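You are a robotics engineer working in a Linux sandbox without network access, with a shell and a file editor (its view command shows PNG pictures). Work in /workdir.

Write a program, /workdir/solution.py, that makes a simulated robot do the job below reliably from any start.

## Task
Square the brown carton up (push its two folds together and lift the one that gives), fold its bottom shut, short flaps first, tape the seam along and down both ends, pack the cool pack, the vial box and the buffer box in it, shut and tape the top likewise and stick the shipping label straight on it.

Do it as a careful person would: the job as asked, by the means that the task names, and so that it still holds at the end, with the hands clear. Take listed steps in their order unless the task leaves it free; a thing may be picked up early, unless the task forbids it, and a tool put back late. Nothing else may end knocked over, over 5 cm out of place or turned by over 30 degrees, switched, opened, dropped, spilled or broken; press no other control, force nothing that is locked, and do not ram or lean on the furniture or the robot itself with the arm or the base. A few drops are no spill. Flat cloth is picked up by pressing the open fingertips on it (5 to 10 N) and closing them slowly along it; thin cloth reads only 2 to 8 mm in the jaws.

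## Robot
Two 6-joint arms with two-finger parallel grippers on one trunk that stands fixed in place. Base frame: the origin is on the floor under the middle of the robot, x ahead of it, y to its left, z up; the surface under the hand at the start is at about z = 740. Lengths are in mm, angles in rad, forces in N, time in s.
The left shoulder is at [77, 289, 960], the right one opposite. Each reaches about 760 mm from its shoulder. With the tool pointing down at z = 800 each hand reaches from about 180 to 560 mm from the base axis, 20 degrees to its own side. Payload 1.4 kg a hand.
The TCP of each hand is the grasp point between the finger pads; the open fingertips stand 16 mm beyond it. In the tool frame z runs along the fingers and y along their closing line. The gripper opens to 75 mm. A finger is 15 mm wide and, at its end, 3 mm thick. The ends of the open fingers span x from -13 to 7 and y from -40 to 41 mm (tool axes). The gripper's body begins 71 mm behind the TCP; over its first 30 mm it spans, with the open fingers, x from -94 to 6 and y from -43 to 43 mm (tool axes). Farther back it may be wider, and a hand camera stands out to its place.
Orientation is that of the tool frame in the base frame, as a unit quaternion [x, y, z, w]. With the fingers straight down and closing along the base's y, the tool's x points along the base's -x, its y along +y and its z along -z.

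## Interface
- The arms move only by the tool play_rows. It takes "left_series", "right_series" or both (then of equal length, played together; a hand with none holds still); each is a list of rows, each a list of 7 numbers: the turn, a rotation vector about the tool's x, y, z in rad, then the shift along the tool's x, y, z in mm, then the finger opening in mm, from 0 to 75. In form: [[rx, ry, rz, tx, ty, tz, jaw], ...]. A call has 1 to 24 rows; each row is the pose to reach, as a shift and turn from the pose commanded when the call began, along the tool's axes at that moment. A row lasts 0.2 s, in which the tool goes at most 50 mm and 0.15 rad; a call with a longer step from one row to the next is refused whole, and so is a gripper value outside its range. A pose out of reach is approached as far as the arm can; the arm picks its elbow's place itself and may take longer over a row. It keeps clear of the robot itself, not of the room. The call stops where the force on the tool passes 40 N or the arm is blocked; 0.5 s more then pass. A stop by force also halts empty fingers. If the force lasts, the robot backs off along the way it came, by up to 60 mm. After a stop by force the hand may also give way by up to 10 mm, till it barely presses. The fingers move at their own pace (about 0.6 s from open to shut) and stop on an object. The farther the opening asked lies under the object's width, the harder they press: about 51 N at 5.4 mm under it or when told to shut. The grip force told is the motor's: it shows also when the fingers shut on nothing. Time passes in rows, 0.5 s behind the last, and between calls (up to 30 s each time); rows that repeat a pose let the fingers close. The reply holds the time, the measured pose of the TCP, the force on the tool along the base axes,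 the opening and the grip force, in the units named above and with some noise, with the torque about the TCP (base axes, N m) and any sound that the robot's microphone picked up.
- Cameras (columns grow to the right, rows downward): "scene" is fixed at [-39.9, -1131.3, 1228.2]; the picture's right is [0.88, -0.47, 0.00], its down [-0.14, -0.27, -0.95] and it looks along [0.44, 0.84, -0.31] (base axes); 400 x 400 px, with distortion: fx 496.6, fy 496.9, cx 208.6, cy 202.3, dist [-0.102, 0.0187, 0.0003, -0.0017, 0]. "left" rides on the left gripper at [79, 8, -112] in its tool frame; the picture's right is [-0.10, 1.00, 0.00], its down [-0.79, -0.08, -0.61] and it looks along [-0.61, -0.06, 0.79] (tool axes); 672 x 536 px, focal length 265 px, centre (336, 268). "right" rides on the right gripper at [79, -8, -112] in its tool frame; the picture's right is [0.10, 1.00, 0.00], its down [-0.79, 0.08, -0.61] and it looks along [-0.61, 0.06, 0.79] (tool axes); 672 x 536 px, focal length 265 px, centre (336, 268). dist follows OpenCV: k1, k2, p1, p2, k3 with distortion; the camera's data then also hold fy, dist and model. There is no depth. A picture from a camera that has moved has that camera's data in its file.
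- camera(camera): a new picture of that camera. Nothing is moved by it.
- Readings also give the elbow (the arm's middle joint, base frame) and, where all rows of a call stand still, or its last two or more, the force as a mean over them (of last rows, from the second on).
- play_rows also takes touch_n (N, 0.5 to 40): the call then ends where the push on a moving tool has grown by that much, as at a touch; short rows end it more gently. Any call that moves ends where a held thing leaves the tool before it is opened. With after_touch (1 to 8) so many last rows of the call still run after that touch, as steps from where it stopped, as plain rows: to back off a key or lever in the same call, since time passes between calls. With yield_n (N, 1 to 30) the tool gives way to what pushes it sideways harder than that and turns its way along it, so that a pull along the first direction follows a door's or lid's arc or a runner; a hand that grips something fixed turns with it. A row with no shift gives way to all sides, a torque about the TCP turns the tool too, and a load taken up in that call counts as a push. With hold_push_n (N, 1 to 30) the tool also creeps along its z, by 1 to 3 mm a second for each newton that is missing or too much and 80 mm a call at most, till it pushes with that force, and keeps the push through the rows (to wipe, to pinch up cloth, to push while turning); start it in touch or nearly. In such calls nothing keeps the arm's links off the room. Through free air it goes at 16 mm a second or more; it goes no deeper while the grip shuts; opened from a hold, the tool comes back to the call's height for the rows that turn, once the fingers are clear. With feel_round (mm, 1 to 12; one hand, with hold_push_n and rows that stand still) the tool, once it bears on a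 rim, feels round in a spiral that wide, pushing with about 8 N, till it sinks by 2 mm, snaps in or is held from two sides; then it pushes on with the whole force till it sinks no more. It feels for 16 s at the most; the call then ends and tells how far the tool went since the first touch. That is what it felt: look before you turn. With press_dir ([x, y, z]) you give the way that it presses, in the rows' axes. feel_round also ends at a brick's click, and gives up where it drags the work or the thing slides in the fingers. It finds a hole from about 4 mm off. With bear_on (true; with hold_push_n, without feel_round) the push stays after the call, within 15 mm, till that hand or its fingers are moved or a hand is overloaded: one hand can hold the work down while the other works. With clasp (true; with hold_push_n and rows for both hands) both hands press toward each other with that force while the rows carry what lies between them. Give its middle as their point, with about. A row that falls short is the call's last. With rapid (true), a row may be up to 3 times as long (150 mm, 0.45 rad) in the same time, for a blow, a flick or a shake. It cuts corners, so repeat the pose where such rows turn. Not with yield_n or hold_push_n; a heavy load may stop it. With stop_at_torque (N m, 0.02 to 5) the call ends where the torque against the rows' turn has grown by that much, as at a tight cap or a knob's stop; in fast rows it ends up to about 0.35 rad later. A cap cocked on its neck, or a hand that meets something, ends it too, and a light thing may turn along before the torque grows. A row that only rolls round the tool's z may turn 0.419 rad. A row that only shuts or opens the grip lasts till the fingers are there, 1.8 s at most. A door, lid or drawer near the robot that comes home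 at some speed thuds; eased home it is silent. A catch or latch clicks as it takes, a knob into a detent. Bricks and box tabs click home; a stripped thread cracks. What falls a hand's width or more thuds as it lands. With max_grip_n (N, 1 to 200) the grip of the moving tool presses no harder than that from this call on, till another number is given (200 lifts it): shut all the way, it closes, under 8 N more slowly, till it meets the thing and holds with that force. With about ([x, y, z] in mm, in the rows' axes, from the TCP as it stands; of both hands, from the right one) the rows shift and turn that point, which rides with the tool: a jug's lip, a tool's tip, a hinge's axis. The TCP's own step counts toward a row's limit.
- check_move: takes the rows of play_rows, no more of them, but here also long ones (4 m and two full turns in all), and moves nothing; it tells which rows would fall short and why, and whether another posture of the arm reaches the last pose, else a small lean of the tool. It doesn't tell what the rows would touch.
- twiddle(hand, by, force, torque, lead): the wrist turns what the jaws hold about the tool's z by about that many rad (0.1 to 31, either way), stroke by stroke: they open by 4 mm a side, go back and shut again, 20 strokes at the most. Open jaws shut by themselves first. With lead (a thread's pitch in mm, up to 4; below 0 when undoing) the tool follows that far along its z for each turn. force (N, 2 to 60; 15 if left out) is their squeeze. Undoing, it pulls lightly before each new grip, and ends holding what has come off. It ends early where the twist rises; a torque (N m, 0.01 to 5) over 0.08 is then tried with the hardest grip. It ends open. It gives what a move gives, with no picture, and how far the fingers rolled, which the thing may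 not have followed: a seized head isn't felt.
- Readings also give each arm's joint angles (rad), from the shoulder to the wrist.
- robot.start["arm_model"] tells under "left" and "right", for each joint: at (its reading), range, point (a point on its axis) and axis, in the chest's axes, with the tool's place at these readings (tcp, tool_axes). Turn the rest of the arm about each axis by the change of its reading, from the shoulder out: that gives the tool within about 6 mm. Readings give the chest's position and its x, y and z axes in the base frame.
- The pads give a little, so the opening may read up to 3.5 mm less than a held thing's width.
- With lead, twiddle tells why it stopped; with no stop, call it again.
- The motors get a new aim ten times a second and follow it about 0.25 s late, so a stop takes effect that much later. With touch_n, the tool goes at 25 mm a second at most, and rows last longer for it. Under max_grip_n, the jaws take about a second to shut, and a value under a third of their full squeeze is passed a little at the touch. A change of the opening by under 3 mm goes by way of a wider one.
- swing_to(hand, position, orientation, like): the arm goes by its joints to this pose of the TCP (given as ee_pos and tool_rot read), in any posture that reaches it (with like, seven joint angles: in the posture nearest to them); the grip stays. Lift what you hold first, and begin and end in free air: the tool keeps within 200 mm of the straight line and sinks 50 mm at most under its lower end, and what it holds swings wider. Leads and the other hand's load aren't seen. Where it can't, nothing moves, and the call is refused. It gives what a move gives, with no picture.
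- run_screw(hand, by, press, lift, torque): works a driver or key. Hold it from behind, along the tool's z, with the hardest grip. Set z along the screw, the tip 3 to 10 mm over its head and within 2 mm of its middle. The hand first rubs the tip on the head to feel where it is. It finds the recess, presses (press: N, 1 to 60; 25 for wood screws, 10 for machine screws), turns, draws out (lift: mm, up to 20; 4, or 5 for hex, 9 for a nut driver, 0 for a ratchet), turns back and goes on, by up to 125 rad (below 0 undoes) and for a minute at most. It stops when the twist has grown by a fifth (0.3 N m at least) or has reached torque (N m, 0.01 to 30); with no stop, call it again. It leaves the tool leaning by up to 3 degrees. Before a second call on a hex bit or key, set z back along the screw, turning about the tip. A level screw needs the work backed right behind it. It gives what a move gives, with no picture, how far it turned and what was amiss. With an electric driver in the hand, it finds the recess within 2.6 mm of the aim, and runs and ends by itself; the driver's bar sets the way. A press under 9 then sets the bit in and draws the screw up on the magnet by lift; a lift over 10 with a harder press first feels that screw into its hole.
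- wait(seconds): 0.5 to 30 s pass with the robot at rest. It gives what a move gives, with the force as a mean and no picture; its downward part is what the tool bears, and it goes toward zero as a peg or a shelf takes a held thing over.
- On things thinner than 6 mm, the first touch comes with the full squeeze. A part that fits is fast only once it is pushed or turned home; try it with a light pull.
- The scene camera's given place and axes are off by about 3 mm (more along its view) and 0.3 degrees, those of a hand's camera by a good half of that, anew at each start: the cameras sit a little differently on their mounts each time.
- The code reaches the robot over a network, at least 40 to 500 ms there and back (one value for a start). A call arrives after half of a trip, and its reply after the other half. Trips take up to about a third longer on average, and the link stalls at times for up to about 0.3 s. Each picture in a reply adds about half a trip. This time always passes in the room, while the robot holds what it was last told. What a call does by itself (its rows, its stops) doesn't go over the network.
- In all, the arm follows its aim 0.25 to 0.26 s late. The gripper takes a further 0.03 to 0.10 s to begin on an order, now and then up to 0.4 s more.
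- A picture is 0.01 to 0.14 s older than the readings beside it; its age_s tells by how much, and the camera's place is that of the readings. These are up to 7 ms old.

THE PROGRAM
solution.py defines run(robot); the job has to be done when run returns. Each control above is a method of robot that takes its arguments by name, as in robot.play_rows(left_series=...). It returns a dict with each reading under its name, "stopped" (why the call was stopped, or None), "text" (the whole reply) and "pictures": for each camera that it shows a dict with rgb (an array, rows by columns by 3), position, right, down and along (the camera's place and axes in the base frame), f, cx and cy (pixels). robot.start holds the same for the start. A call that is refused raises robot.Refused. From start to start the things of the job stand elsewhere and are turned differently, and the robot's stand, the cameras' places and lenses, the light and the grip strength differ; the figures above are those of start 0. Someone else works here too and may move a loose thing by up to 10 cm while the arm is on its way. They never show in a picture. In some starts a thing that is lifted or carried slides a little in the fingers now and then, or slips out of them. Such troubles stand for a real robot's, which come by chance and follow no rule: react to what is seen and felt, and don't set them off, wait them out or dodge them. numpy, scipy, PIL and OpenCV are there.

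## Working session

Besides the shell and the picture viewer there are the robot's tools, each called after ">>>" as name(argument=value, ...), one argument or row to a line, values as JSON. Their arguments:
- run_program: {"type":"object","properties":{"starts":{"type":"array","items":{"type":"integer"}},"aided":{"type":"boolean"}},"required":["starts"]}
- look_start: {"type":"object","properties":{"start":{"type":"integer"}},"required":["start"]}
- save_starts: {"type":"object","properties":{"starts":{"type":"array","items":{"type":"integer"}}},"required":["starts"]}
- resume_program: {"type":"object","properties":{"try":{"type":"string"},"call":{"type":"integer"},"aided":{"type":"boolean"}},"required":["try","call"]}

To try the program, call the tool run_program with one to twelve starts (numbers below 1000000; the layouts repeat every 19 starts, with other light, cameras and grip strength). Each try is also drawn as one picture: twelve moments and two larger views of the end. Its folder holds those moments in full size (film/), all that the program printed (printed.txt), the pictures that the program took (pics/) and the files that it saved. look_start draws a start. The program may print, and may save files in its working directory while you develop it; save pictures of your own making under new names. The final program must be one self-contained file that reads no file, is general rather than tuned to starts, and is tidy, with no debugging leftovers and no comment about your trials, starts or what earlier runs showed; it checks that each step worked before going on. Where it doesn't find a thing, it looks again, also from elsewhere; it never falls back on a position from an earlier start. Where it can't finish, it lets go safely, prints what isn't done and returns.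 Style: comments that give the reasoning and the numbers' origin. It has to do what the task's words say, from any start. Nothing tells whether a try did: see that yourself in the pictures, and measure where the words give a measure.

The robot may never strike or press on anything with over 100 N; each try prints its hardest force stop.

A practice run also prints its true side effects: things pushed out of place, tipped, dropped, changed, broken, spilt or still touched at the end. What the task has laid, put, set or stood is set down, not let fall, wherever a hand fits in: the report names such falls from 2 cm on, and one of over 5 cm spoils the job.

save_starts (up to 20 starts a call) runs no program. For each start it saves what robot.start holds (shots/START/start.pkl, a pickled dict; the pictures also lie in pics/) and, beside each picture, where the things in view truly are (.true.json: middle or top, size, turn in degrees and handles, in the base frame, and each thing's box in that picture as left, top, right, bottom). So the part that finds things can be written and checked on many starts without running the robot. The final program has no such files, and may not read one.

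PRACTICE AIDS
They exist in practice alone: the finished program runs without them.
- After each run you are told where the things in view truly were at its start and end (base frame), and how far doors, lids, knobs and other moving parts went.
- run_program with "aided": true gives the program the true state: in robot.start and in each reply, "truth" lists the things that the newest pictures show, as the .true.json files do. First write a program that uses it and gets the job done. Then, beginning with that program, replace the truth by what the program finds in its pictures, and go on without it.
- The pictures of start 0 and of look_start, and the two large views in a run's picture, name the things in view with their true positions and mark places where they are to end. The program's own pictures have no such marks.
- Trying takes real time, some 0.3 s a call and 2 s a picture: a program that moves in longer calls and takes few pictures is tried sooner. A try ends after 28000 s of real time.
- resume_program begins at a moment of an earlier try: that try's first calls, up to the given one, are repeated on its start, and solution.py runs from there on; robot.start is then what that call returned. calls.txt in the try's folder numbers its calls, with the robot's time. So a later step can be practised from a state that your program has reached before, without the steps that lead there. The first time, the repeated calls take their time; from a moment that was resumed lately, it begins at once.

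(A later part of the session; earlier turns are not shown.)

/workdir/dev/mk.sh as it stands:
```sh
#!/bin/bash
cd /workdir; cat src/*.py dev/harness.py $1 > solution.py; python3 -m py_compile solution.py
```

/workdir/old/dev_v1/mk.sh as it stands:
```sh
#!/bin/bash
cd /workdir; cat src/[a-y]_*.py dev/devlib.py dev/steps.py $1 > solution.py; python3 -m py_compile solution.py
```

```bash
cd /workdir && bash dev/mk.sh && cat src/e_calibration.py src/f_finding.py src/g_looking.py | head -c 29000
```

```text
# --------------------------------------------------------------- calibration
# The readings come from the motors, and the hands truly stand some degrees off them. The errors
# of both arms are fitted so that the rays to matching spots of any two pictures meet, and, once
# things of known size have been found on the table, so that their outlines fit too.

ERROR_MEAN = np.r_[np.zeros(7), -8, np.zeros(13), 4, 4, np.zeros(10), 1.5, 1.5, 3]
ERROR_SPREAD = np.r_[[3] * 3, [1.5] * 3, [12] * 3, [20] * 3, [12] * 3, [50] * 3, [2] * 3, [4] * 3, [2.5] * 12]


def match_spots(views):
    """For all pairs of views: the two views' numbers and the rays, in the cameras' axes."""
    sift = cv2.SIFT_create(1200, contrastThreshold=0.015)
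    found = []
    for view in views:
        spots, codes = sift.detectAndCompute(cv2.cvtColor(view.rgb, cv2.COLOR_RGB2GRAY), (~view.hidden).astype(np.uint8))
        if len(spots) < 10:
            found.append(None)
        else:   # OpenCV's doubled first octave shifts its spots by a quarter pixel.
            found.append((view.rays(np.array([spot.pt for spot in spots]) - 0.25),
                          np.sqrt(codes / codes.sum(axis=1, keepdims=True))))
    pairs = []
    for i, j in itertools.combinations([k for k in range(len(views)) if found[k]], 2):
        like = found[i][1] @ found[j][1].T
        best, two = like.argmax(axis=1), np.partition(like, -2, axis=1)[:, -2:]
        sure = (like.argmax(axis=0)[best] == np.arange(len(best))) & (1 - two[:, 1] < 0.6 * (1 - two[:, 0]))
        if sure.sum() >= 6:
            pairs.append(np.c_[np.tile((i, j), (sure.sum(), 1)), found[i][0][sure], found[j][0][best[sure]]])
    if not pairs:
        raise Failed('the hand cameras see nothing in common')
    return np.vstack(pairs)


def ray_misses(views, pairs):
    """By how many pixels each pair of rays misses, the derivatives of that by each view's turn
    (mrad) and shift (mm), and whether the rays meet in front of both cameras."""
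    i, j = pairs[:, :2].astype(int).T
    places, turns = np.array([view.pose.p for view in views]), np.array([view.pose.R for view in views])
    a, b = np.einsum('nij,nj->ni', turns[i], pairs[:, 2:5]), np.einsum('nij,nj->ni', turns[j], pairs[:, 5:])
    base = places[j] - places[i]
    across_a, across_b, normal = np.cross(base, a), np.cross(b, base), np.cross(a, b)
    scale = views[0].f / np.sqrt((across_a ** 2 + across_b ** 2).sum(axis=1) + 1e-9)
    volume = (base * normal).sum(axis=1)
    by_base = normal - base * (volume / (base * base).sum(axis=1))[:, None]
    slopes = np.c_[np.cross(a, across_b) / 1000, -by_base, np.cross(b, across_a) / 1000, by_base] * scale[:, None]
    columns = np.c_[6 * i[:, None] + np.arange(6), 6 * j[:, None] + np.arange(6)]
    matrix = sparse.csr_matrix((slopes.ravel(), columns.ravel(), np.arange(0, slopes.size + 1, 12)),
                               shape=(len(pairs), 6 * len(views)))
    ahead = ((across_a * normal).sum(axis=1) > 0) & ((across_b * normal).sum(axis=1) < 0)
    return volume * scale, matrix, ahead


def error_slopes(body, views):
    """The derivatives of each view's turn and shift by the errors of both arms."""
    slopes = np.zeros((len(views), 6, 2, 36))
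    for side, arm in enumerate(body.arms.values()):
        for k in range(36):
            arm.errors.x[k] += 0.1
            for i, view in enumerate(views):
                if view.arm is arm:
                    pose = arm.errors.tool(view.q, view.lean, view.weight) @ arm.errors.mount()
                    turn = pose.R @ view.pose.R.T
                    slopes[i, :, side, k] = 10 * np.r_[1000 * turn[(2, 0, 1), (1, 2, 0)], pose.p - view.pose.p]
            arm.errors.x[k] -= 0.1
    return slopes.reshape(6 * len(views), 72)


def calibrate(body, views, pairs, shapes=(), scales=(30, 15, 8, 4, 2, 1.5, 1, 1, 1)):
    """Refines the arms' errors and the shapes together, at ever finer scales (pixels).
    Returns the median miss of the rays."""
    arms, count = list(body.arms.values()), 6 * len(views)
    edges = np.cumsum([0] + [len(shape.x) for shape in shapes])
    total = edges[-1]
    for step, scale in enumerate(scales):
        if step % 3 == 0:
            chain_rule = linalg.block_diag(error_slopes(body, views), np.eye(total))
        normal, gradient = np.zeros((count + total,) * 2), np.zeros(count + total)
        miss, slopes, ahead = ray_misses(views, pairs)
        # Neighbouring spots and outline points share their errors, so each counts for less than one.
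        weight = np.where(ahead | (scale > 3), 0.1, 0) / (1 + (miss / scale) ** 2)
        normal[:count, :count] = (slopes.T @ slopes.multiply(weight[:, None])).toarray()
        gradient[:count] = slopes.T @ (weight * miss)
        for shape, first in zip(shapes, edges + count):
            by_corner = shape.slopes()
            for i, view in enumerate(views):
                off, by_shape, by_view, _ = outline_misses(view, shape, by_corner, 2 * scale + 1.5)
                slopes, at = np.c_[by_view, by_shape], np.r_[6 * i + np.arange(6), first + np.arange(len(shape.x))]
                weight = 0.3 / (1 + (off / scale) ** 2)
                normal[np.ix_(at, at)] += slopes.T @ (slopes * weight[:, None])
                gradient[at] += slopes.T @ (weight * off)
        normal, gradient = chain_rule.T @ normal @ chain_rule, chain_rule.T @ gradient
        spread = np.concatenate([ERROR_SPREAD] * 2 + [shape.spread for shape in shapes])
        drift = np.r_[np.concatenate([arm.errors.x - ERROR_MEAN for arm in arms]), np.zeros(total)]
        # Pictures cannot tell a shift or turn of everything along the table. The hands are
        # within some millimetres of their readings on the whole, which settles that.
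        for side, arm in enumerate(arms):
            at = slice(36 * side, 36 * side + 36)
            off, slopes = home_offset(arm)
            normal[at, at] += slopes.T @ slopes / 16
            gradient[at] += slopes.T @ off / 16
        change = -np.linalg.solve(normal + np.diag(spread ** -2.0), gradient + drift / spread ** 2)
        for side, arm in enumerate(arms):
            arm.errors.x += change[36 * side:36 * side + 36]
        for shape, first in zip(shapes, edges + 72):
            shape.x += change[first:first + len(shape.x)]
        for view in views:
            view.update()
    return np.median(np.abs(miss))


def home_offset(arm):
    """True less read TCP in the middle of the arm's range, and its derivatives by the errors."""
    q = inverse(arm.hand, Pose((350, 150 * SIDE[arm.hand], 900), DOWN))
    here, slopes = arm.tool(q).p, np.zeros((3, 36))
    for k in range(36):
        arm.errors.x[k] += 0.1
        slopes[:, k] = 10 * (arm.tool(q).p - here)
        arm.errors.x[k] -= 0.1
    return here - forward(arm.hand, q).p, slopes


# ------------------------------------------------------------ finding things

def patches(mask, points, smallest):
    """The connected patches of a mask with at least so many mm², the largest first, as xy points."""
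    labels, count = ndimage.label(mask)
    cell = np.linalg.norm(points[1, 0] - points[0, 0]) ** 2
    sizes = np.bincount(labels.ravel(), minlength=count + 1)[1:] * cell
    return [points[labels == k + 1][:, :2] for k in np.argsort(-sizes) if sizes[k] >= smallest]


def oblong(patch):
    """The frame (x along it) and the sides of the least rectangle round a patch."""
    centre, sides, angle = cv2.minAreaRect(patch.astype(np.float32))
    return Pose((*centre, TABLE), rz(rad(angle + 90 * (sides[1] > sides[0])))), sorted(sides, reverse=True)


def closed(mask, cells):
    return cv2.morphologyEx(mask.astype(np.uint8), cv2.MORPH_CLOSE, np.ones((cells, cells))) > 0


def nearest(views, point, count):
    """The views that show a point best."""
    def merit(view):
        seen = view.sample(view.rgb, plane(Pose(point), (-60, -60), (61, 61), 30))[1].mean()
        sight = view.pose.p - point
        return seen * sight[2] / np.linalg.norm(sight) ** 2
    return sorted(views, key=merit, reverse=True)[:count]


def best_fit(guesses, views, least_support, **options):
    shapes = [fit(guess, nearest(views, guess.frame.p, 5), **options) for guess in guesses]
    return max((shape for shape in shapes if shape.support >= least_support), key=lambda shape: shape.support, default=None)


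def find_flat(views):
    grid = whole_table(8)
    mask = cv2.morphologyEx(np.uint8(vote(views, 'card', grid) > 0.55), cv2.MORPH_OPEN, np.ones((9, 9))) > 0
    for patch in patches(mask, grid, 30000)[:1]:
        # Things that touch it may spoil the patch, so lay its known size over that at all angles.
        cells = patch[::7]
        def cover(yaw):
            local = cells @ rz(yaw)[:2, :2]
            middle = np.median(local, axis=0)
            return (np.abs(local - middle) < (125, 185)).all(axis=1).sum(), rz(yaw)[:2, :2] @ middle
        yaw = max(rad(np.arange(-90, 90)), key=lambda yaw: cover(yaw)[0])
        middle = Pose((*cover(yaw)[1], TABLE), rz(yaw))
        flat = best_fit([Flat(middle @ Pose((0, 75, 0)))], views, 0.35)
        if flat is None:
            return None
        # The slits between the upper flaps lie 35 mm off the middle, toward the left fold.
        middle = flat.frame @ Pose((0, -75, 12))
        def slit(frame):
            grid = plane(frame, (-120, 23), (121, 48), 1)
            shade = [view.sample(view.rgb[..., 0], grid) for view in nearest(views, frame.p, 6)]
            rows = np.vstack([light[seen.all(axis=1) & (np.abs(np.arange(-120, 121)) > 56)] for light, seen in shade]) + 1.0
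            return np.mean(1 - rows[:, 8:17].min(axis=1) / np.median(rows, axis=1)) if len(rows) else 0
        middle = max((middle, middle @ Pose(R=rz(np.pi))), key=slit)
        return fit(Flat(middle @ Pose((0, 75, 0))), nearest(views, middle.p, 8), (6, 4, 3))
    return None


def find_item(name, views, faces=1):
    """The item as it lay at first or, after a fall, on any of its three faces; or None."""
    (length, width, height), _, colour = ITEMS[name]
    grid = whole_table(height)
    mask = closed(vote(views, colour, grid) > 0.5, 5)
    best = None
    for patch in patches(mask, grid, 250 if colour == 'purple' else 900)[:2]:
        frame, _ = oblong(patch)
        # The vial box is found by its stripe, which runs along one edge.
        shifts = (-21, 21) if colour == 'purple' else (0,)
        for size in ((length, width, height), (length, height, width), (width, height, length))[:faces]:
            guesses = [Item(frame @ Pose((0, shift, 0)), name, size) for shift in shifts]
            item = best_fit(guesses, views, 0.3, reaches=(14, 10, 7, 5, 4, 3))
            if item and (best is None or item.support > best.support + 0.12):
                best = item
    return best


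def find_gun(views):
    grid = whole_table(45)
    red = patches(vote(views, 'red', grid) > 0.5, grid, 900)[:4]
    guesses = []
    for hub, handle in itertools.permutations(red, 2):
        way = hub.mean(axis=0) - handle.mean(axis=0)
        if 80 < np.linalg.norm(way) < 170 and oblong(handle)[1][0] / oblong(handle)[1][1] > oblong(hub)[1][0] / oblong(hub)[1][1]:
            turn = rz(np.arctan2(way[1], way[0]) - np.arctan2(26, 125))
            guesses.append(Gun(Pose(np.r_[hub.mean(axis=0), TABLE] - turn @ Gun.HUB, turn)))
    return best_fit(guesses, views, 0.4)


def find_label(views):
    """White paper that has the feeder's dark top round three of its sides."""
    grid = whole_table(Label.HEIGHT)
    paper, dark = (vote(views, colour, grid).astype(np.float32) for colour in ('paper', 'dark'))
    x, y = np.meshgrid(*[np.arange(-100, 101, 2.0)] * 2, indexing='ij')
    options = []
    for yaw in rad(np.arange(-60, 61, 5)):
        along, across = np.cos(yaw) * x + np.sin(yaw) * y, np.cos(yaw) * y - np.sin(yaw) * x
        inner = (np.abs(along) < 57) & (np.abs(across) < 38)
        rim = (along > -25) & (along < 80) & (np.abs(across) < 56) & ~inner
        score = sum(cv2.filter2D(image, -1, np.float32(mask / mask.sum()), borderType=cv2.BORDER_CONSTANT)
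                    for image, mask in ((paper, inner), (dark, rim)))
        at = np.unravel_index(score.argmax(), score.shape)
        options.append((score[at], Pose(grid[at], rz(yaw))))
    score, frame = max(options, key=lambda option: option[0])
    return best_fit([Label(frame)], views, 0.35, reaches=(8, 6, 4, 3, 3)) if score > 0.9 else None


def find_box(views, stance, flaps):
    """The squared carton, from the patch that all views see as cardboard a little over the table."""
    grid = whole_table(40)
    mask = cv2.morphologyEx(np.uint8(vote(views, 'card', grid) > 0.8), cv2.MORPH_OPEN, np.ones((15, 15))) > 0
    guesses = [Box(Pose((*np.median(patch, axis=0), TABLE), rz(yaw)), stance, flaps)
               for patch in patches(mask, grid, 12000)[:2] for yaw in rad(np.arange(-75, 90, 30))]
    return best_fit(guesses, views, 0.5, reaches=(40, 30, 24, 16, 10, 6, 4, 3))


def find_leaflet(views, pairs):
    """The leaning plane that holds the most of the matched spots behind the work."""
    pairs = pairs[np.abs(ray_misses(views, pairs)[0]) < 1.5]
    places, turns = np.array([view.pose.p for view in views]), np.array([view.pose.R for view in views])
    i, j = pairs[:, :2].astype(int).T
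    a, b = np.einsum('nij,nj->ni', turns[i], pairs[:, 2:5]), np.einsum('nij,nj->ni', turns[j], pairs[:, 5:])
    normal = np.cross(a, b)
    square = (normal ** 2).sum(axis=1)
    spots = (places[i] + a * ((np.cross(places[j] - places[i], b) * normal).sum(axis=1) / (square + 1e-9))[:, None])[square > 0.04]
    spots = spots[((spots > (450, -600, TABLE + 15)) & (spots < (950, 600, TABLE + 290))).all(axis=1)]
    best = 40, None
    for turn in (rz(yaw) @ ry(lean) for yaw in rad(np.arange(-40, 41)) for lean in rad(np.arange(14, 38, 2))):
        counts = np.histogram(spots @ turn[:, 0], np.arange(-300, 900, 3))[0]
        counts = counts[1:] + counts[:-1]
        best = max(best, (counts.max(), (turn, 3 * counts.argmax() - 297)), key=lambda option: option[0])
    if best[1] is None:
        return None
    turn, depth = best[1]
    local = spots @ turn
    across = np.percentile(local[np.abs(local[:, 0] - depth) < 4, 1], (1, 99))
    # It is 420 mm wide and 300 mm long up its slope, and its foot stands out by 10 mm.
    foot = turn @ (depth, across.mean(), (TABLE - turn[2, 0] * depth) / turn[2, 2])
    half = max(210, 420 - np.ptp(across) / 2 - 20)
    return Block(Pose(foot, turn), (-10, -half, -100), (150, half, 305))


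class Ground:
    """Where things may be put: the table, where it is bare or only the job's things stand on it."""

    def __init__(self, views, things):
        self.grid = whole_table()
        cells = np.c_[self.grid.reshape(-1, 3), np.zeros(self.grid[..., 0].size)]
        taken = np.min([thing.gaps(cells) for thing in things], axis=0).reshape(self.grid.shape[:2]) < 25
        bare = cv2.morphologyEx(np.uint8(vote(views, 'table', self.grid) > 0.3), cv2.MORPH_OPEN, np.ones((5, 5))) > 0
        labels, _ = ndimage.label(bare | taken)
        bare &= labels == np.bincount(labels[labels > 0]).argmax()
        table = np.zeros(bare.shape, np.uint8)
        cv2.fillConvexPoly(table, cv2.convexHull(cv2.findNonZero(np.uint8(bare))), 1)
        # Whatever else stands there shows edges from all sides, even if it has the table's colour.
        free = (table > 0) & closed(taken | bare & (vote(views, 'smooth', self.grid) > 0.12), 7)
        labels, _ = ndimage.label(~free)
        free |= (np.bincount(labels.ravel()) < 150)[labels]
        self.room = self.distances(free)

    @staticmethod
    def distances(free):
        return 2 * cv2.distanceTransform(np.pad(np.uint8(free), 1), cv2.DIST_L2, cv2.DIST_MASK_PRECISE)[1:-1, 1:-1]

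    def cells(self, balls):
        return (balls[..., :2] - self.grid[0, 0, :2]) / 2

    def room_among(self, balls, height):
        """For each cell, the distance to the nearest of these balls below a height."""
        taken, over = np.zeros(self.room.shape, np.uint8), np.maximum(balls[:, 2] - TABLE - height, 0)
        for (row, column), radius, rise in zip(np.round(self.cells(balls)).astype(int), balls[:, 3], over):
            if rise <= radius:
                cv2.circle(taken, (int(column), int(row)), int(np.sqrt(radius ** 2 - rise ** 2) / 2), 1, -1)
        return self.distances(~closed(taken, 13))

    def gaps(self, balls, room=None):
        return ndimage.map_coordinates(self.room if room is None else room, np.moveaxis(self.cells(balls), -1, 0), order=0)

    def gap(self, balls):
        return self.gaps(balls).min()


# ------------------------------------------------------------- looking again

def vantage(body, arm, target, eye):
    """A free pose, well within reach, from which the camera sees the target from about there."""
    options = []
    for back in (0, 40, 90, 150):
        place = eye + back * unit(arm_base(arm.hand) + (220, 0, 130) - eye)
        for roll in rad(np.arange(-105, 106, 15)):
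            pose = aimed(arm, place, target, roll)
            q = arm.joints(pose)
            if joint_room(q) > 0.15 and q[1] > -0.6:
                options.append((min(joint_room(q), 0.5) - 0.1 * abs(roll) - back / 200, pose, q))
    for _, pose, q in sorted(options, key=lambda option: -option[0]):
        if clearance(body, arm, q, OPEN) > 20:
            return pose
    return None


def look(body, sights):
    """Pictures by the hands' cameras ({arm: (target, eye)}), as far as the arms get there."""
    poses = {arm: vantage(body, arm, vec(*target), vec(*eye)) for arm, (target, eye) in sights.items()}
    poses = {arm: pose for arm, pose in poses.items() if pose}
    if poses:
        travel(body, poses, OPEN)
    return [snap_view(body, arm) for arm in poses]


def look_round(body, point, distance, arms):
    """Pictures of a point from two sides, by these arms or the nearer of them."""
    views = []
    arms = [arm for arm in arms if point[1] * arm.side > -130] or arms[:1]
    for turn in (0.5, -0.4)[:3 - len(arms)]:
        ways = {arm: rz(-turn * arm.side) @ unit((arm_base(arm.hand) - point) * (1, 1, 0)) for arm in arms}
        views += look(body, {arm: (point, point + distance * unit(0.55 * way + Z)) for arm, way in ways.items()})
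    return views


def find(name, views, faces=1):
    finders = {'carton': find_flat, Gun.name: find_gun, 'label': find_label}
    return finders[name](views) if name in finders else find_item(name, views, faces)


def search(body, name, near, arms, faces=1):
    """Looks for a thing round a point, and then over the whole table."""
    places = [near] + [vec(430, y, TABLE) for y in sorted((-450, -150, 150, 380), key=lambda y: abs(y - near[1]))]
    for place in places:
        views = look_round(body, place, 330, arms)
        thing = find(name, views, faces) if views else None
        if thing:
            return thing
    raise Failed(f'the {name} is not to be seen')


def refind(body, name, views, arms):
    """Measures a thing anew in these views. If it has been moved, these arms search for it."""
    old = body.things[name]
    thing = fit(old.moved(old.frame), views)
    if thing.support < thing.enough:
        thing = search(body, name, old.frame.p, arms, 3 if name in ITEMS else 1)
    body.things[name] = thing
    return thing


SHUT = (np.pi / 2,) * 4


def view_box(body, arms, second=False):
    """Pictures of the carton from above its ends, or else from farther forward."""
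    middle = body.things['carton'].middle.p
    shift = vec(-170, 170, 230) if second else vec(-70, 290, 190)
    return look(body, {arm: (middle + 15 * Z, middle + shift * (1, arm.side, 1)) for arm in arms})


def measure(body, *guesses):
    """Looks at the squared carton with both hands and takes the guess that fits best, or
    searches for it in these stances. Returns it and the pictures."""
    body.things['carton'], views = guesses[0], []
    for second in (False, True):
        views += view_box(body, body.both, second)
        box = max((fit(guess.moved(guess.frame), views) for guess in guesses), key=lambda box: box.support)
        if box.support > 0.75:
            break
    if box.support < box.enough:
        found = [find_box(views, guess.stance, guess.x[5:]) for guess in guesses]
        box = max([box] + [other for other in found if other], key=lambda box: box.support)
    if box.support < 0.5:
        raise Failed('the carton does not stand as it should')
    if abs(wrap(box.x[2])) > np.pi / 2 and not box.stance.startswith('lying'):
        box.x = box.x[[0, 1, 2, 3, 4, 6, 5, 8, 7]] + np.pi * np.eye(9)[2]     # the same, told from its other end
    box.x[2] = wrap(box.x[2])
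    body.things['carton'] = box
    return box, views
```

```bash
cd /workdir && cat src/h_handling.py src/i_carton.py
```

```text
# ------------------------------------------------------ picking and putting

def free_arms(body, arm):
    """This arm, and the other one unless that holds or presses on something."""
    other = body.arms[OTHER[arm.hand]]
    return [arm] + [other] * (not other.thing and not other.push.any())


def pick(body, name, arm, grip, jaw=OPEN, force=200):
    """Lifts a thing by a grip (the tool's pose in its frame), after a last look from above it.
    Returns False, with the hand clear, if the thing is no longer where the grip was planned."""
    planned = body.things[name]
    travel(body, {arm: arm.eased(planned.frame @ grip + 100 * Z)}, jaw)
    thing = refind(body, name, [snap_view(body, arm)], free_arms(body, arm))
    if max(thing.frame.gap(planned.frame) / vec(15, 0.2)) > 1 or thing.width != planned.width:
        return False
    pose = thing.frame @ grip
    body.move({arm: [arm.eased(pose + 50 * Z, 0.03)]}, jaws={arm: jaw})
    body.settle(arm)
    body.move({arm: [pose]}, 12)
    body.settle(arm, tries=2)
    body.fingers(arm, 0, 5, max_grip_n=force)
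    if abs(arm.width - thing.width) > 6:
        body.fingers(arm, jaw, max_grip_n=200)
        body.move({arm: [arm.eased(pose + 100 * Z)]})
        return False
    # The fingers have centred the thing between them.
    grasp = arm.pose.inv() @ thing.frame
    arm.hold(body.things.pop(name), grasp + Y * (grip.inv().p[1] - grasp.p[1]))
    body.move({arm: [pose + 3 * Z, arm.eased(pose + 24 * Z, 0.03)]}, 7)
    body.move({arm: [arm.eased(pose + 70 * Z)]}, 20)
    check_hold(arm)
    return True


def check_hold(arm):
    if arm.width < arm.thing.width - 8:
        raise Failed(f'the {arm.thing.name} has slipped out')


def put(body, arm, frame, jaw=OPEN):
    """Sets the held thing down at a frame on the table and draws the hand up."""
    pose = arm.carrying(frame)
    travel(body, {arm: arm.eased(pose + 70 * Z)})
    body.move({arm: [arm.eased(pose + 25 * Z, 0.03)]}, 20)
    body.settle(arm, within=2, tries=2)
    body.move({arm: [pose - Z]}, 6)
    check_hold(arm)
    body.things[arm.thing.name] = arm.thing.moved(frame)
    arm.hold()
    body.fingers(arm, 0, 2)     # the table takes the weight over before the fingers open
    body.fingers(arm, jaw, 4, max_grip_n=200)
    body.move({arm: [arm.eased(pose + 50 * Z, 0.03), arm.eased(pose + 100 * Z)]})


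def slide_rows(poses, way, press, pull):
    """Rows that bring fingertips down on something, draw it along and come up again."""
    first, last, down = poses[0], poses[-1], -press * Z
    return ([(first + up * Z, share * down) for up, share in ((6, 0), (1, 0.2), (0, 0.6), (0, 1), (0, 1))]
            + [(pose, down + pull * way) for pose in poses[1:] + [last] * 2]
            + [(last + up * Z, share * down) for up, share in ((0, 1), (0, 0.4), (12, 0), (30, 0))])


def slide(body, ways, press, pull, jaw):
    """Draws a thing along under the fingertips ({arm: poses}). They hold on card about twice as
    well as that does on the table."""
    travel(body, {arm: arm.eased(poses[0] + 60 * Z) for arm, poses in ways.items()}, jaw)
    body.move({arm: [poses[0] + 14 * Z] for arm, poses in ways.items()}, 15)
    body.settle(*ways)
    body.press({arm: (TIP, slide_rows(poses, unit(poses[-1].p - poses[0].p), press, pull)) for arm, poses in ways.items()})
    body.move({arm: [arm.eased(poses[-1] + 70 * Z)] for arm, poses in ways.items()})


def back_off(body, arm):
    """Lets up any pressure and draws a hand back along its fingers and up, as far as it gets."""
    for way in (-25 * arm.meant.R[:, 2] + 10 * Z, 50 * Z, 50 * Z):
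        try:
            body.move({arm: [arm.eased(arm.meant + way)]}, 15)
        except Failed:
            pass


def let_go(body):
    """After a failure: gets both hands clear and empty. A thing still held goes back where it
    was taken from, and one that has slipped out is looked for."""
    for arm in body.both:
        if clearance(body, arm, arm.goal) < 25 or arm.push.any():
            back_off(body, arm)
    for arm in body.both:
        thing = arm.thing
        if thing and arm.width > thing.width - 8:
            put(body, arm, thing.frame)
        elif thing:
            under = arm.pose @ arm.grasp
            arm.hold()
            body.things[thing.name] = thing.moved(Pose((*under.p[:2], TABLE), rz(under.yaw)))
            body.fingers(arm, OPEN, max_grip_n=200)
    rest(body, *body.both)


# ------------------------------------------------------------- squaring up

def drag(body, goal):
    """Slides the flat carton's middle toward a goal under a fingertip of each hand, turning it
    by 50 degrees at most."""
    start = body.things['carton'].middle
    end = start.toward(goal, min(1, rad(50) / (start.gap(goal)[1] + 1e-9)))
    across = start.R.T @ rz(-wrap(end.yaw - start.yaw) / 2) @ Y * 105
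    count = int(max(start.gap(end) / vec(10, 0.05))) + 2
    ways = {}
    for arm in body.both:
        places = [start.toward(end, t) @ (across * arm.side) + 8 * Z for t in np.linspace(0, 1, count)]
        farthest = max(places, key=lambda place: np.linalg.norm(place - arm_base(arm.hand)))
        turn = arm.eased(Pose(farthest + 40 * Z, leaning(12 * arm.side, 5)), 0.25).R
        ways[arm] = [pointing(Pose(), place, turn) for place in places]
    slide(body, ways, 5, 2.5, 0)
    body.things['carton'] = Flat(end @ Pose((0, SHORT, 0)))


# Squaring is told for the carton's frame F and the angle (degrees) of its end walls to the
# table. One hand is a stop at the lower fold; the other raises the opposite fold toward it.
# `side` is the stop's side.
FINGER_EDGE = vec(-28, 0, -2)   # a point on the fingers' slanted back edges


def stop_pose(F, side, lean=45.0, shift=(0, 0, 0)):
    return pointing(F, (vec(3, 116, -1) + shift) * (1, side, 1), leaning(side * lean))


def poke_pose(F, place):
    return pointing(F, place, leaning(6, 8))


def fold_place(angle, stop=LEFT_FOLD):
    """Where the upper fold is, with the lower one at y = stop."""
    return vec(3, stop - 2 * LONG - 2 * SHORT * np.cos(rad(angle)), BOARD + 2 * SHORT * np.sin(rad(angle)))


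def fold_force(angle):
    """What turns the creases, aimed ever more downward so that the carton needs no stop at last."""
    return vec(0, np.interp(angle, (25, 35, 50, 70, 90, 105, 120, 150), (13, 11, 8, 6, 4, 2.5, 1.5, 0)),
               -np.interp(angle, (10, 25, 50, 70, 90, 105, 120, 150), (2, 3, 4, 5, 7, 9, 9, 7)))


def raise_pose(F, side, angle, off=0.0, stop=LEFT_FOLD):
    place = (fold_place(angle, stop) + (-3, -3 - off, 2)) * (1, side, 1)
    return pointing(F, place, outward(-side, np.interp(angle, (30, 105, 150), (20, -8, -12))), FINGER_EDGE)


def set_stop(body, F, side):
    """Presses the stopping hand's fingertips on the table beside the fold; returns where the fold will lie."""
    arm = body.left if side > 0 else body.right
    body.move({arm: [stop_pose(F, side)]}, 4)
    body.press({arm: (TIP, [(stop_pose(F, side), -force * Z) for force in (0, 6, 12)])})
    return side * (F.inv() @ arm.pose @ TIP)[1] - 5


def against_stop(body, F, side, point, rows, leans=45.0):
    """Plays rows (pose, force in F) of the pushing hand while the stop takes up the push."""
    stop, pusher = body.both[::int(side)]
    body.press({pusher: (point, [(pose, F.R @ force) for pose, force in rows]),
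                stop: (TIP, [(stop_pose(F, side, lean), F.R @ (0, -0.7 * force[1], -12))
                             for (_, force), lean in zip(rows, np.broadcast_to(leans, len(rows)))])})


def push_folds_together(body, F):
    """Squeezes the flat carton between its folds and lifts the right one till it gives.
    Returns where the left fold lies."""
    left, right = body.both
    travel(body, {left: stop_pose(F, 1, shift=(0, 4, 60)), right: poke_pose(F, (3, -280, 60))}, 0)
    body.move({left: [stop_pose(F, 1, shift=(0, 4, 13))], right: [poke_pose(F, (3, -280, 12))]}, 15)
    body.settle(left, right)
    body.move({right: [poke_pose(F, (3, -272, 1))]}, 4)
    stop = set_stop(body, F, 1)

    def squeeze(lifts, forces):
        """The right fold, lifted by so many degrees about the left one, is pushed toward that."""
        spans = [rx(-rad(lift)) @ (0, -376, 0) for lift in lifts]
        against_stop(body, F, 1, TIP, [(poke_pose(F, span + (3, stop, 1)), -unit(span) * force)
                                       for span, force in zip(spans, forces)])
        return np.linalg.norm(left.pose @ TIP - right.pose @ TIP)

    squeeze([0] * 4, (0, 3, 6, 9))
    squeeze(np.linspace(0, 8, 8), [10] * 8)
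    span = squeeze([8] * 3, (13, 16, 16))
    for force in range(19, 35, 3):
        last, span = span, squeeze(8 + vec(1.5, 3, 1.5, 0, -1.5, 0), [force] * 6)
        if span < last - 4:
            break
    else:
        raise Failed('the folds do not give')
    # A first bend that stays, so that the fingers' back edges get hold of the fold.
    stop = (F.inv() @ left.pose @ TIP)[1] - 5
    for angles, shares in ((np.linspace(25, 46, 7), np.ones(7)), (np.linspace(43, 12, 8), np.linspace(0.6, 0, 8))):
        against_stop(body, F, 1, TIP, [(poke_pose(F, fold_place(angle, stop) + (0, -6, -4)), fold_force(angle) * share)
                                       for angle, share in zip(angles, shares)])
    body.move({right: [poke_pose(F, fold_place(12, stop) + (0, -25, 10))]})
    return stop


def raise_walls(body, F, side, stop, start, peak):
    """Pushes the upper fold from its present angle to a peak beyond square, and lets it spring back."""
    still, pusher = body.both[::int(side)]

    def rows(angles, shares=1.0):
        return [(raise_pose(F, side, angle, 0, stop), fold_force(angle) * (1, side, 1) * share)
                for angle, share in zip(angles, np.broadcast_to(shares, len(angles)))]

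    body.move({pusher: [raise_pose(F, side, start, 22, stop) + 15 * Z]}, jaws={pusher: 50})
    body.move({pusher: [raise_pose(F, side, start, off, stop) for off in (22, 6)]}, 8)
    against_stop(body, F, side, FINGER_EDGE, rows([start] * 4, (0.2, 0.4, 0.6, 0.7)))
    angles = np.linspace(start + 2, 108, int((108 - start) / 3) + 1)
    against_stop(body, F, side, FINGER_EDGE, rows(angles), np.interp(angles, (70, 100), (45, 50)))
    # From here on the wall leans over the stop, so that has to go.
    body.move({still: [stop_pose(F, side, lean, shift) for lean, shift in
                       ((50, (0, 25, 8)), (50, (0, 80, 50)), (30, (0, 130, 140)))]}, 20)
    back = np.linspace(peak, 84, 18)
    for part in (rows(np.linspace(110, peak, 16)), rows(back, np.interp(back, (95, peak), (0, 0.7)))):
        body.press({pusher: (FINGER_EDGE, [(pose, F.R @ force) for pose, force in part])})
    body.move({pusher: [pusher.meant + F.R @ (0, -side * out, up) for out, up in ((20, 20), (60, 70))]})


def bend_again(body, box, peak):
    """Pushes the lying carton's walls to a peak angle against the way that they lean."""
    side = -np.sign(box.x[4])
    F, start = box.frame @ Pose((0, -SHORT * np.sin(box.x[4]), 0)), 87 - deg(abs(box.x[4]))
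    still, pusher = body.both[::int(side)]
    travel(body, {still: stop_pose(F, side, shift=(0, 20, 50)), pusher: raise_pose(F, side, start, 30) + 40 * Z}, 0)
    body.move({still: [stop_pose(F, side, shift=(0, 6, 13))]}, 15)
    body.settle(still, pusher)
    raise_walls(body, F, side, set_stop(body, F, side), start, peak)


# --------------------------------------------------------- tipping and turning

NEXT_STANCE = {'lying': 'stilts', 'stilts': 'lying shut', 'lying shut': 'upright'}
# Where the end walls are clasped, from their middles, so that the hands' roots stay off the table.
CLASP_SHIFT = {'lying': vec(0, 0, 22), 'stilts': vec(-20, 0, 0), 'lying shut': vec(-18, 0, 22)}


def clasp_pose(arm, box, goal, share, gap=0.0, lift=0.0, swing=-56.0):
    """Both open fingertips on an end wall, a share of the way from box to goal. The wrist leans
    32 degrees off the wall's normal: at first toward `swing` degrees ahead of the vertical."""
    angle = share * np.pi / 2 * (goal.stance != box.stance)
    between = box.frame.toward(goal.frame, share)
    height = (box.middle.p[2] - TABLE) * np.cos(angle) + (goal.middle.p[2] - TABLE) * np.sin(angle) + lift
    wrist = ry(angle + rad(swing)) @ (0, arm.side * np.cos(rad(32)), np.sin(rad(32)))
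    place = ry(angle) @ CLASP_SHIFT[box.stance] + (0, arm.side * (LONG + BOARD + gap), height)
    return pointing(between, place, axes(-wrist, -arm.side * Y), vec(-9, 0, 16))


def clasp_swing(arm, box, goal):
    """The joints' least room and the swing that gives the most: a quarter turn takes nearly the
    whole range of the wrist's pitch."""
    def room(swing):
        return min(arm.room(clasp_pose(arm, box, goal, *stage, swing))
                   for stage in ((0, 22, 0), (0, 0, 0), (0, 0, 22), (0.5, 0, 22), (1, 0, 22), (1, 22, 0)))
    return max((room(swing), swing) for swing in (range(-66, -43, 2) if goal.stance != box.stance else range(-40, 21, 5)))


def clasp(body, goal):
    """Lifts the carton between both hands and sets it down as the goal: in the same stance, or
    turned a quarter with its near side up."""
    box = body.things['carton']
    swings = {arm: clasp_swing(arm, box, goal)[1] for arm in body.both}

    def at(arm, share, gap, lift=0):
        return clasp_pose(arm, box, goal, share, gap, lift, swings[arm])

    def squeeze(rows):
        body.press({arm: (TIP, [(at(arm, share, gap, lift), box.frame.toward(goal.frame, share).R @ (0, -arm.side * force, 0))
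                                for share, gap, lift, force in rows]) for arm in body.both})

    travel(body, {arm: at(arm, 0, 30, 90) for arm in body.both}, OPEN)
    body.move({arm: [at(arm, 0, 22), at(arm, 0, 12)] for arm in body.both}, 22)
    body.settle(*body.both)
    squeeze([(0, gap, 0, force) for gap, force in ((6, 0), (2, 0), (0, 2), (0, 4), (0, 6), (0, 7), (0, 7))])
    body.things['carton'] = goal
    squeeze([(0, 0, lift, 7) for lift in (8, 16, 22)] + [(share, 0, 22, 7) for share in np.linspace(0.04, 1, 21)])
    squeeze([(1, 0, lift, 7) for lift in (15, 9, 4, 0, -3, -3)]
            + [(1, gap, 0, force) for gap, force in ((0, 4), (0, 1), (5, 0), (15, 0), (22, 0))])
    body.move({arm: [Pose(at(arm, 1, 45, 60).p, at(arm, 0.75, 45).R)] for arm in body.both})


def steer_pose(arm, lid, point, normal, off=0.0, up=0.0):
    """The shut fingers reaching 24 mm below a wall's upper edge and touching that at a point of
    the lid; the right hand takes the opposite point."""
    normal = lid.R @ normal * arm.side
    point = lid @ (point * arm.side) + normal * off + up * Z
    turn = arm.eased(Pose(point, leaning(25 * arm.side)), 0.25).R
    ends, roots = np.stack([finger_corners(0, side).reshape(2, 4, 3) for side in (-1, 1)], axis=1).reshape(2, 8, 3) @ turn.T
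    level = ends[:, 2].min() + 24
    rim = ends + (roots - ends) * ((level - ends[:, 2]) / (roots - ends)[:, 2])[:, None]
    place = point - rim.mean(axis=0)
    return Pose(place - normal * ((place + np.vstack([ends, rim]) - point) @ normal).min(), turn)


def steer(body, place, turn, point, normal):
    """Turns the shut carton and slides it to a place, squeezed with 4.5 N between two fingertips."""
    box = body.things['carton']
    end = box.moved(Pose(place, rz(box.frame.yaw + turn)))

    def squeeze(rows):
        lids = [box.lid.toward(end.lid, t) for t, _, _ in rows]
        body.press({arm: (TIP, [(steer_pose(arm, lid, point, normal, off), -force * arm.side * unit(lid.R @ (unit(point) + normal)))
                                for lid, (_, off, force) in zip(lids, rows)]) for arm in body.both})

    travel(body, {arm: steer_pose(arm, box.lid, point, normal, 25, 60) for arm in body.both}, 0)
    body.move({arm: [steer_pose(arm, box.lid, point, normal, *way) for way in ((18, 30), (15, 0))] for arm in body.both}, 15)
    body.settle(*body.both, within=2, tries=2)
    count = int(max(box.frame.gap(end.frame) / vec(8, 0.075))) + 6
    body.things['carton'] = end
    squeeze([(0, off, force) for off, force in ((8, 0), (3, 0), (0, 1), (0, 3), (0, 4.5))]
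            + [(t, 0, 4.5) for t in np.r_[np.linspace(0, 1, count), 1, 1]])
    squeeze([(1, off, force) for off, force in ((0, 2), (2, 0), (8, 0), (15, 0))])
    body.move({arm: [steer_pose(arm, end.lid, point, normal, 25, 60)] for arm in body.both}, 20)


LONG_WALLS, END_WALLS = (vec(SHORT + BOARD, 38, 0), X), (vec(-25, LONG + BOARD, 0), Y)


# ------------------------------------------------------------------- folding

def hinge_frame(box):
    return box.middle + SHORT_HINGE * Z


def fold_short_flaps(body, peak):
    """Bends both short flaps in to a peak angle (degrees), with the fingertips 52 mm from the creases."""
    B, point = hinge_frame(body.things['carton']), vec(4, 0, 15)

    def at(arm, angle, off=0.0):
        place = rx(arm.side * rad(angle)) @ (0, arm.side * (BOARD + off), 52) + (0, arm.side * LONG, 0)
        return pointing(B, place, outward(arm.side, np.interp(angle, (100, 150), (32, 22))), point)

    def bend(angles, share):
        body.press({arm: (point, [(at(arm, angle), B.R @ rx(arm.side * rad(min(angle, 110))) @ (-arm.side * Y)
                                   * share * np.interp(angle, (0, 45), (0.5, 3))) for angle in angles]) for arm in body.both})

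    clear = {arm: arm.eased(at(arm, 0, 35) + 20 * Z) for arm in body.both}
    travel(body, clear, 30)
    body.move({arm: [at(arm, 0, 15)] for arm in body.both}, 15)
    body.settle(*body.both)
    bend(np.linspace(0, 70, 16), 1)
    bend(np.linspace(70, peak, int((peak - 70) / 5) + 2), 1)
    bend(np.linspace(peak, peak - 70, 12), 0)
    body.things['carton'].x[5:7] = rad(peak - 60)
    body.move({arm: [pose] for arm, pose in clear.items()})


def bar_axes(azimuth, slope, roll):
    """The shut fingers' slanted back edge as a bar that points this way (degrees)."""
    return rz(rad(azimuth)) @ ry(rad(slope)) @ rx(rad(roll)) @ ry(-rad(45)) @ axes(-Z, X)


# The points of the fingers that bear on the long flaps' edges, and on the short flaps.
FLAP_POINT, BAR_POINT = {'left': vec(-37, 0, -11), 'right': vec(6, 10, -16)}, vec(-50, 0, -24)


def flap_pose(arm, B, angle, off=0.0):
    """The left hand on the near long flap's edge, or the right one on the far flap's. At last
    the left one's fingers lie across the seam."""
    if arm.hand == 'left':
        along, turn = 68, bar_axes(np.interp(angle, (65, 88), (-128, -135)), np.interp(angle, (45, 72, 88), (17, 12, 4)),
                                   np.interp(angle, (50, 80), (35, 28)))
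    else:
        along, turn = -10, ry(-rad(np.interp(angle, (45, 72), (39, 43)))) @ rx(rad(40)) @ axes(-Z, -Y)
    edge = ry(-rad(angle)) @ (2, 0, FLAP) + (SHORT + 0.3 * off, along, LONG_HINGE - SHORT_HINGE + off)
    return pointing(B, edge * (-arm.side, 1, 1), turn, FLAP_POINT[arm.hand])


def flap_force(arm, B, angle):
    """Mostly downward, so that the table's friction holds the carton."""
    right = arm.hand == 'right'
    return B.R @ (arm.side * np.interp(angle, (0, 12, 30, 50, 75), (2, 4.5 + right, 3 + right, 2, 0)), 0,
                  -np.interp(angle, (0, 30, 50, 75, 90), (8, 8, 6, 6, 5 if right else 16)) - right)


def bar_pose(B, up, along=0.0):
    """The right hand's fingers lying along the seam, over both short flaps."""
    return pointing(B, (2, 8 + along, up), rz(rad(22)) @ rx(rad(45)) @ axes(-Z, Y), BAR_POINT)


def fold_long_flaps(body, hold_short):
    """Shuts both long flaps and leaves the left hand lying on them. With hold_short the right hand
    first keeps the short flaps down till the near long flap is over them."""
    B, (left, right) = hinge_frame(body.things['carton']), body.both
    extra = {arm: np.zeros(3) for arm in body.both}

    def touch(*arms):
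        body.press({arm: (FLAP_POINT[arm.hand], [(flap_pose(arm, B, 0, off), flap_force(arm, B, 0) * share * (share, 1, 1))
                                                 for off, share in ((8, 0), (3, 0.1), (0, 0.4), (0, 0.7), (0, 1))]) for arm in arms})

    def bend(angles, *arms):
        body.follow({arm: (FLAP_POINT[arm.hand], [(flap_pose(arm, B, angle), flap_force(arm, B, angle)) for angle in angles])
                     for arm in arms}, extra)

    def beside(arm):
        return arm.eased(flap_pose(arm, B, 0, 30) + (0, 100 * arm.side, 15))

    def above(arm):
        return [arm.eased(flap_pose(arm, B, 0, 28)), flap_pose(arm, B, 0, 14)]

    if hold_short:
        travel(body, {left: beside(left), right: right.eased(bar_pose(B, 85, -170))}, 0)
        body.move({left: above(left), right: [right.eased(bar_pose(B, 75, -30)), bar_pose(B, 45)]}, 20)
        body.settle(left, right)
        body.press({right: (BAR_POINT, [(bar_pose(B, up), -np.interp(up, (-18, 25), (9, 0)) * Z) for up in np.linspace(40, -18, 10)])})
        touch(left)
        bend(np.linspace(2, 44, 13), left)
        body.move({right: [bar_pose(B, 0), bar_pose(B, 12, -5), bar_pose(B, 16, -110),
                           right.eased(bar_pose(B, 30, -190)), right.eased(bar_pose(B, 85, -200))]}, 15)
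        travel(body, {right: beside(right)})
        body.move({right: above(right)}, 20)
        body.settle(right)
        touch(right)
        bend(np.linspace(2, 44, 10), right)
    else:
        travel(body, {arm: beside(arm) for arm in body.both}, 0)
        body.move({arm: above(arm) for arm in body.both}, 20)
        body.settle(left, right)
        touch(left, right)
        bend(np.r_[np.linspace(2, 20, 6), np.linspace(24, 44, 6)], left, right)
    bend(np.linspace(48, 76, 9), left, right)
    angles = np.r_[np.linspace(78, 90, 6), 90, 90]
    body.press({left: (FLAP_POINT['left'], [(flap_pose(left, B, angle), flap_force(left, B, angle)) for angle in angles]),
                right: (FLAP_POINT['right'], [(flap_pose(right, B, min(angle, 82)), -4 * Z) for angle in angles])})
    body.press({right: (TIP, [(flap_pose(right, B, 82, off), -force * Z) for off, force in ((0, 2), (5, 0), (15, 0), (30, 0))])})
    body.things['carton'].x[5:] = SHUT
    body.move({right: [right.eased(right.meant + (0, -160, 40))]})
```

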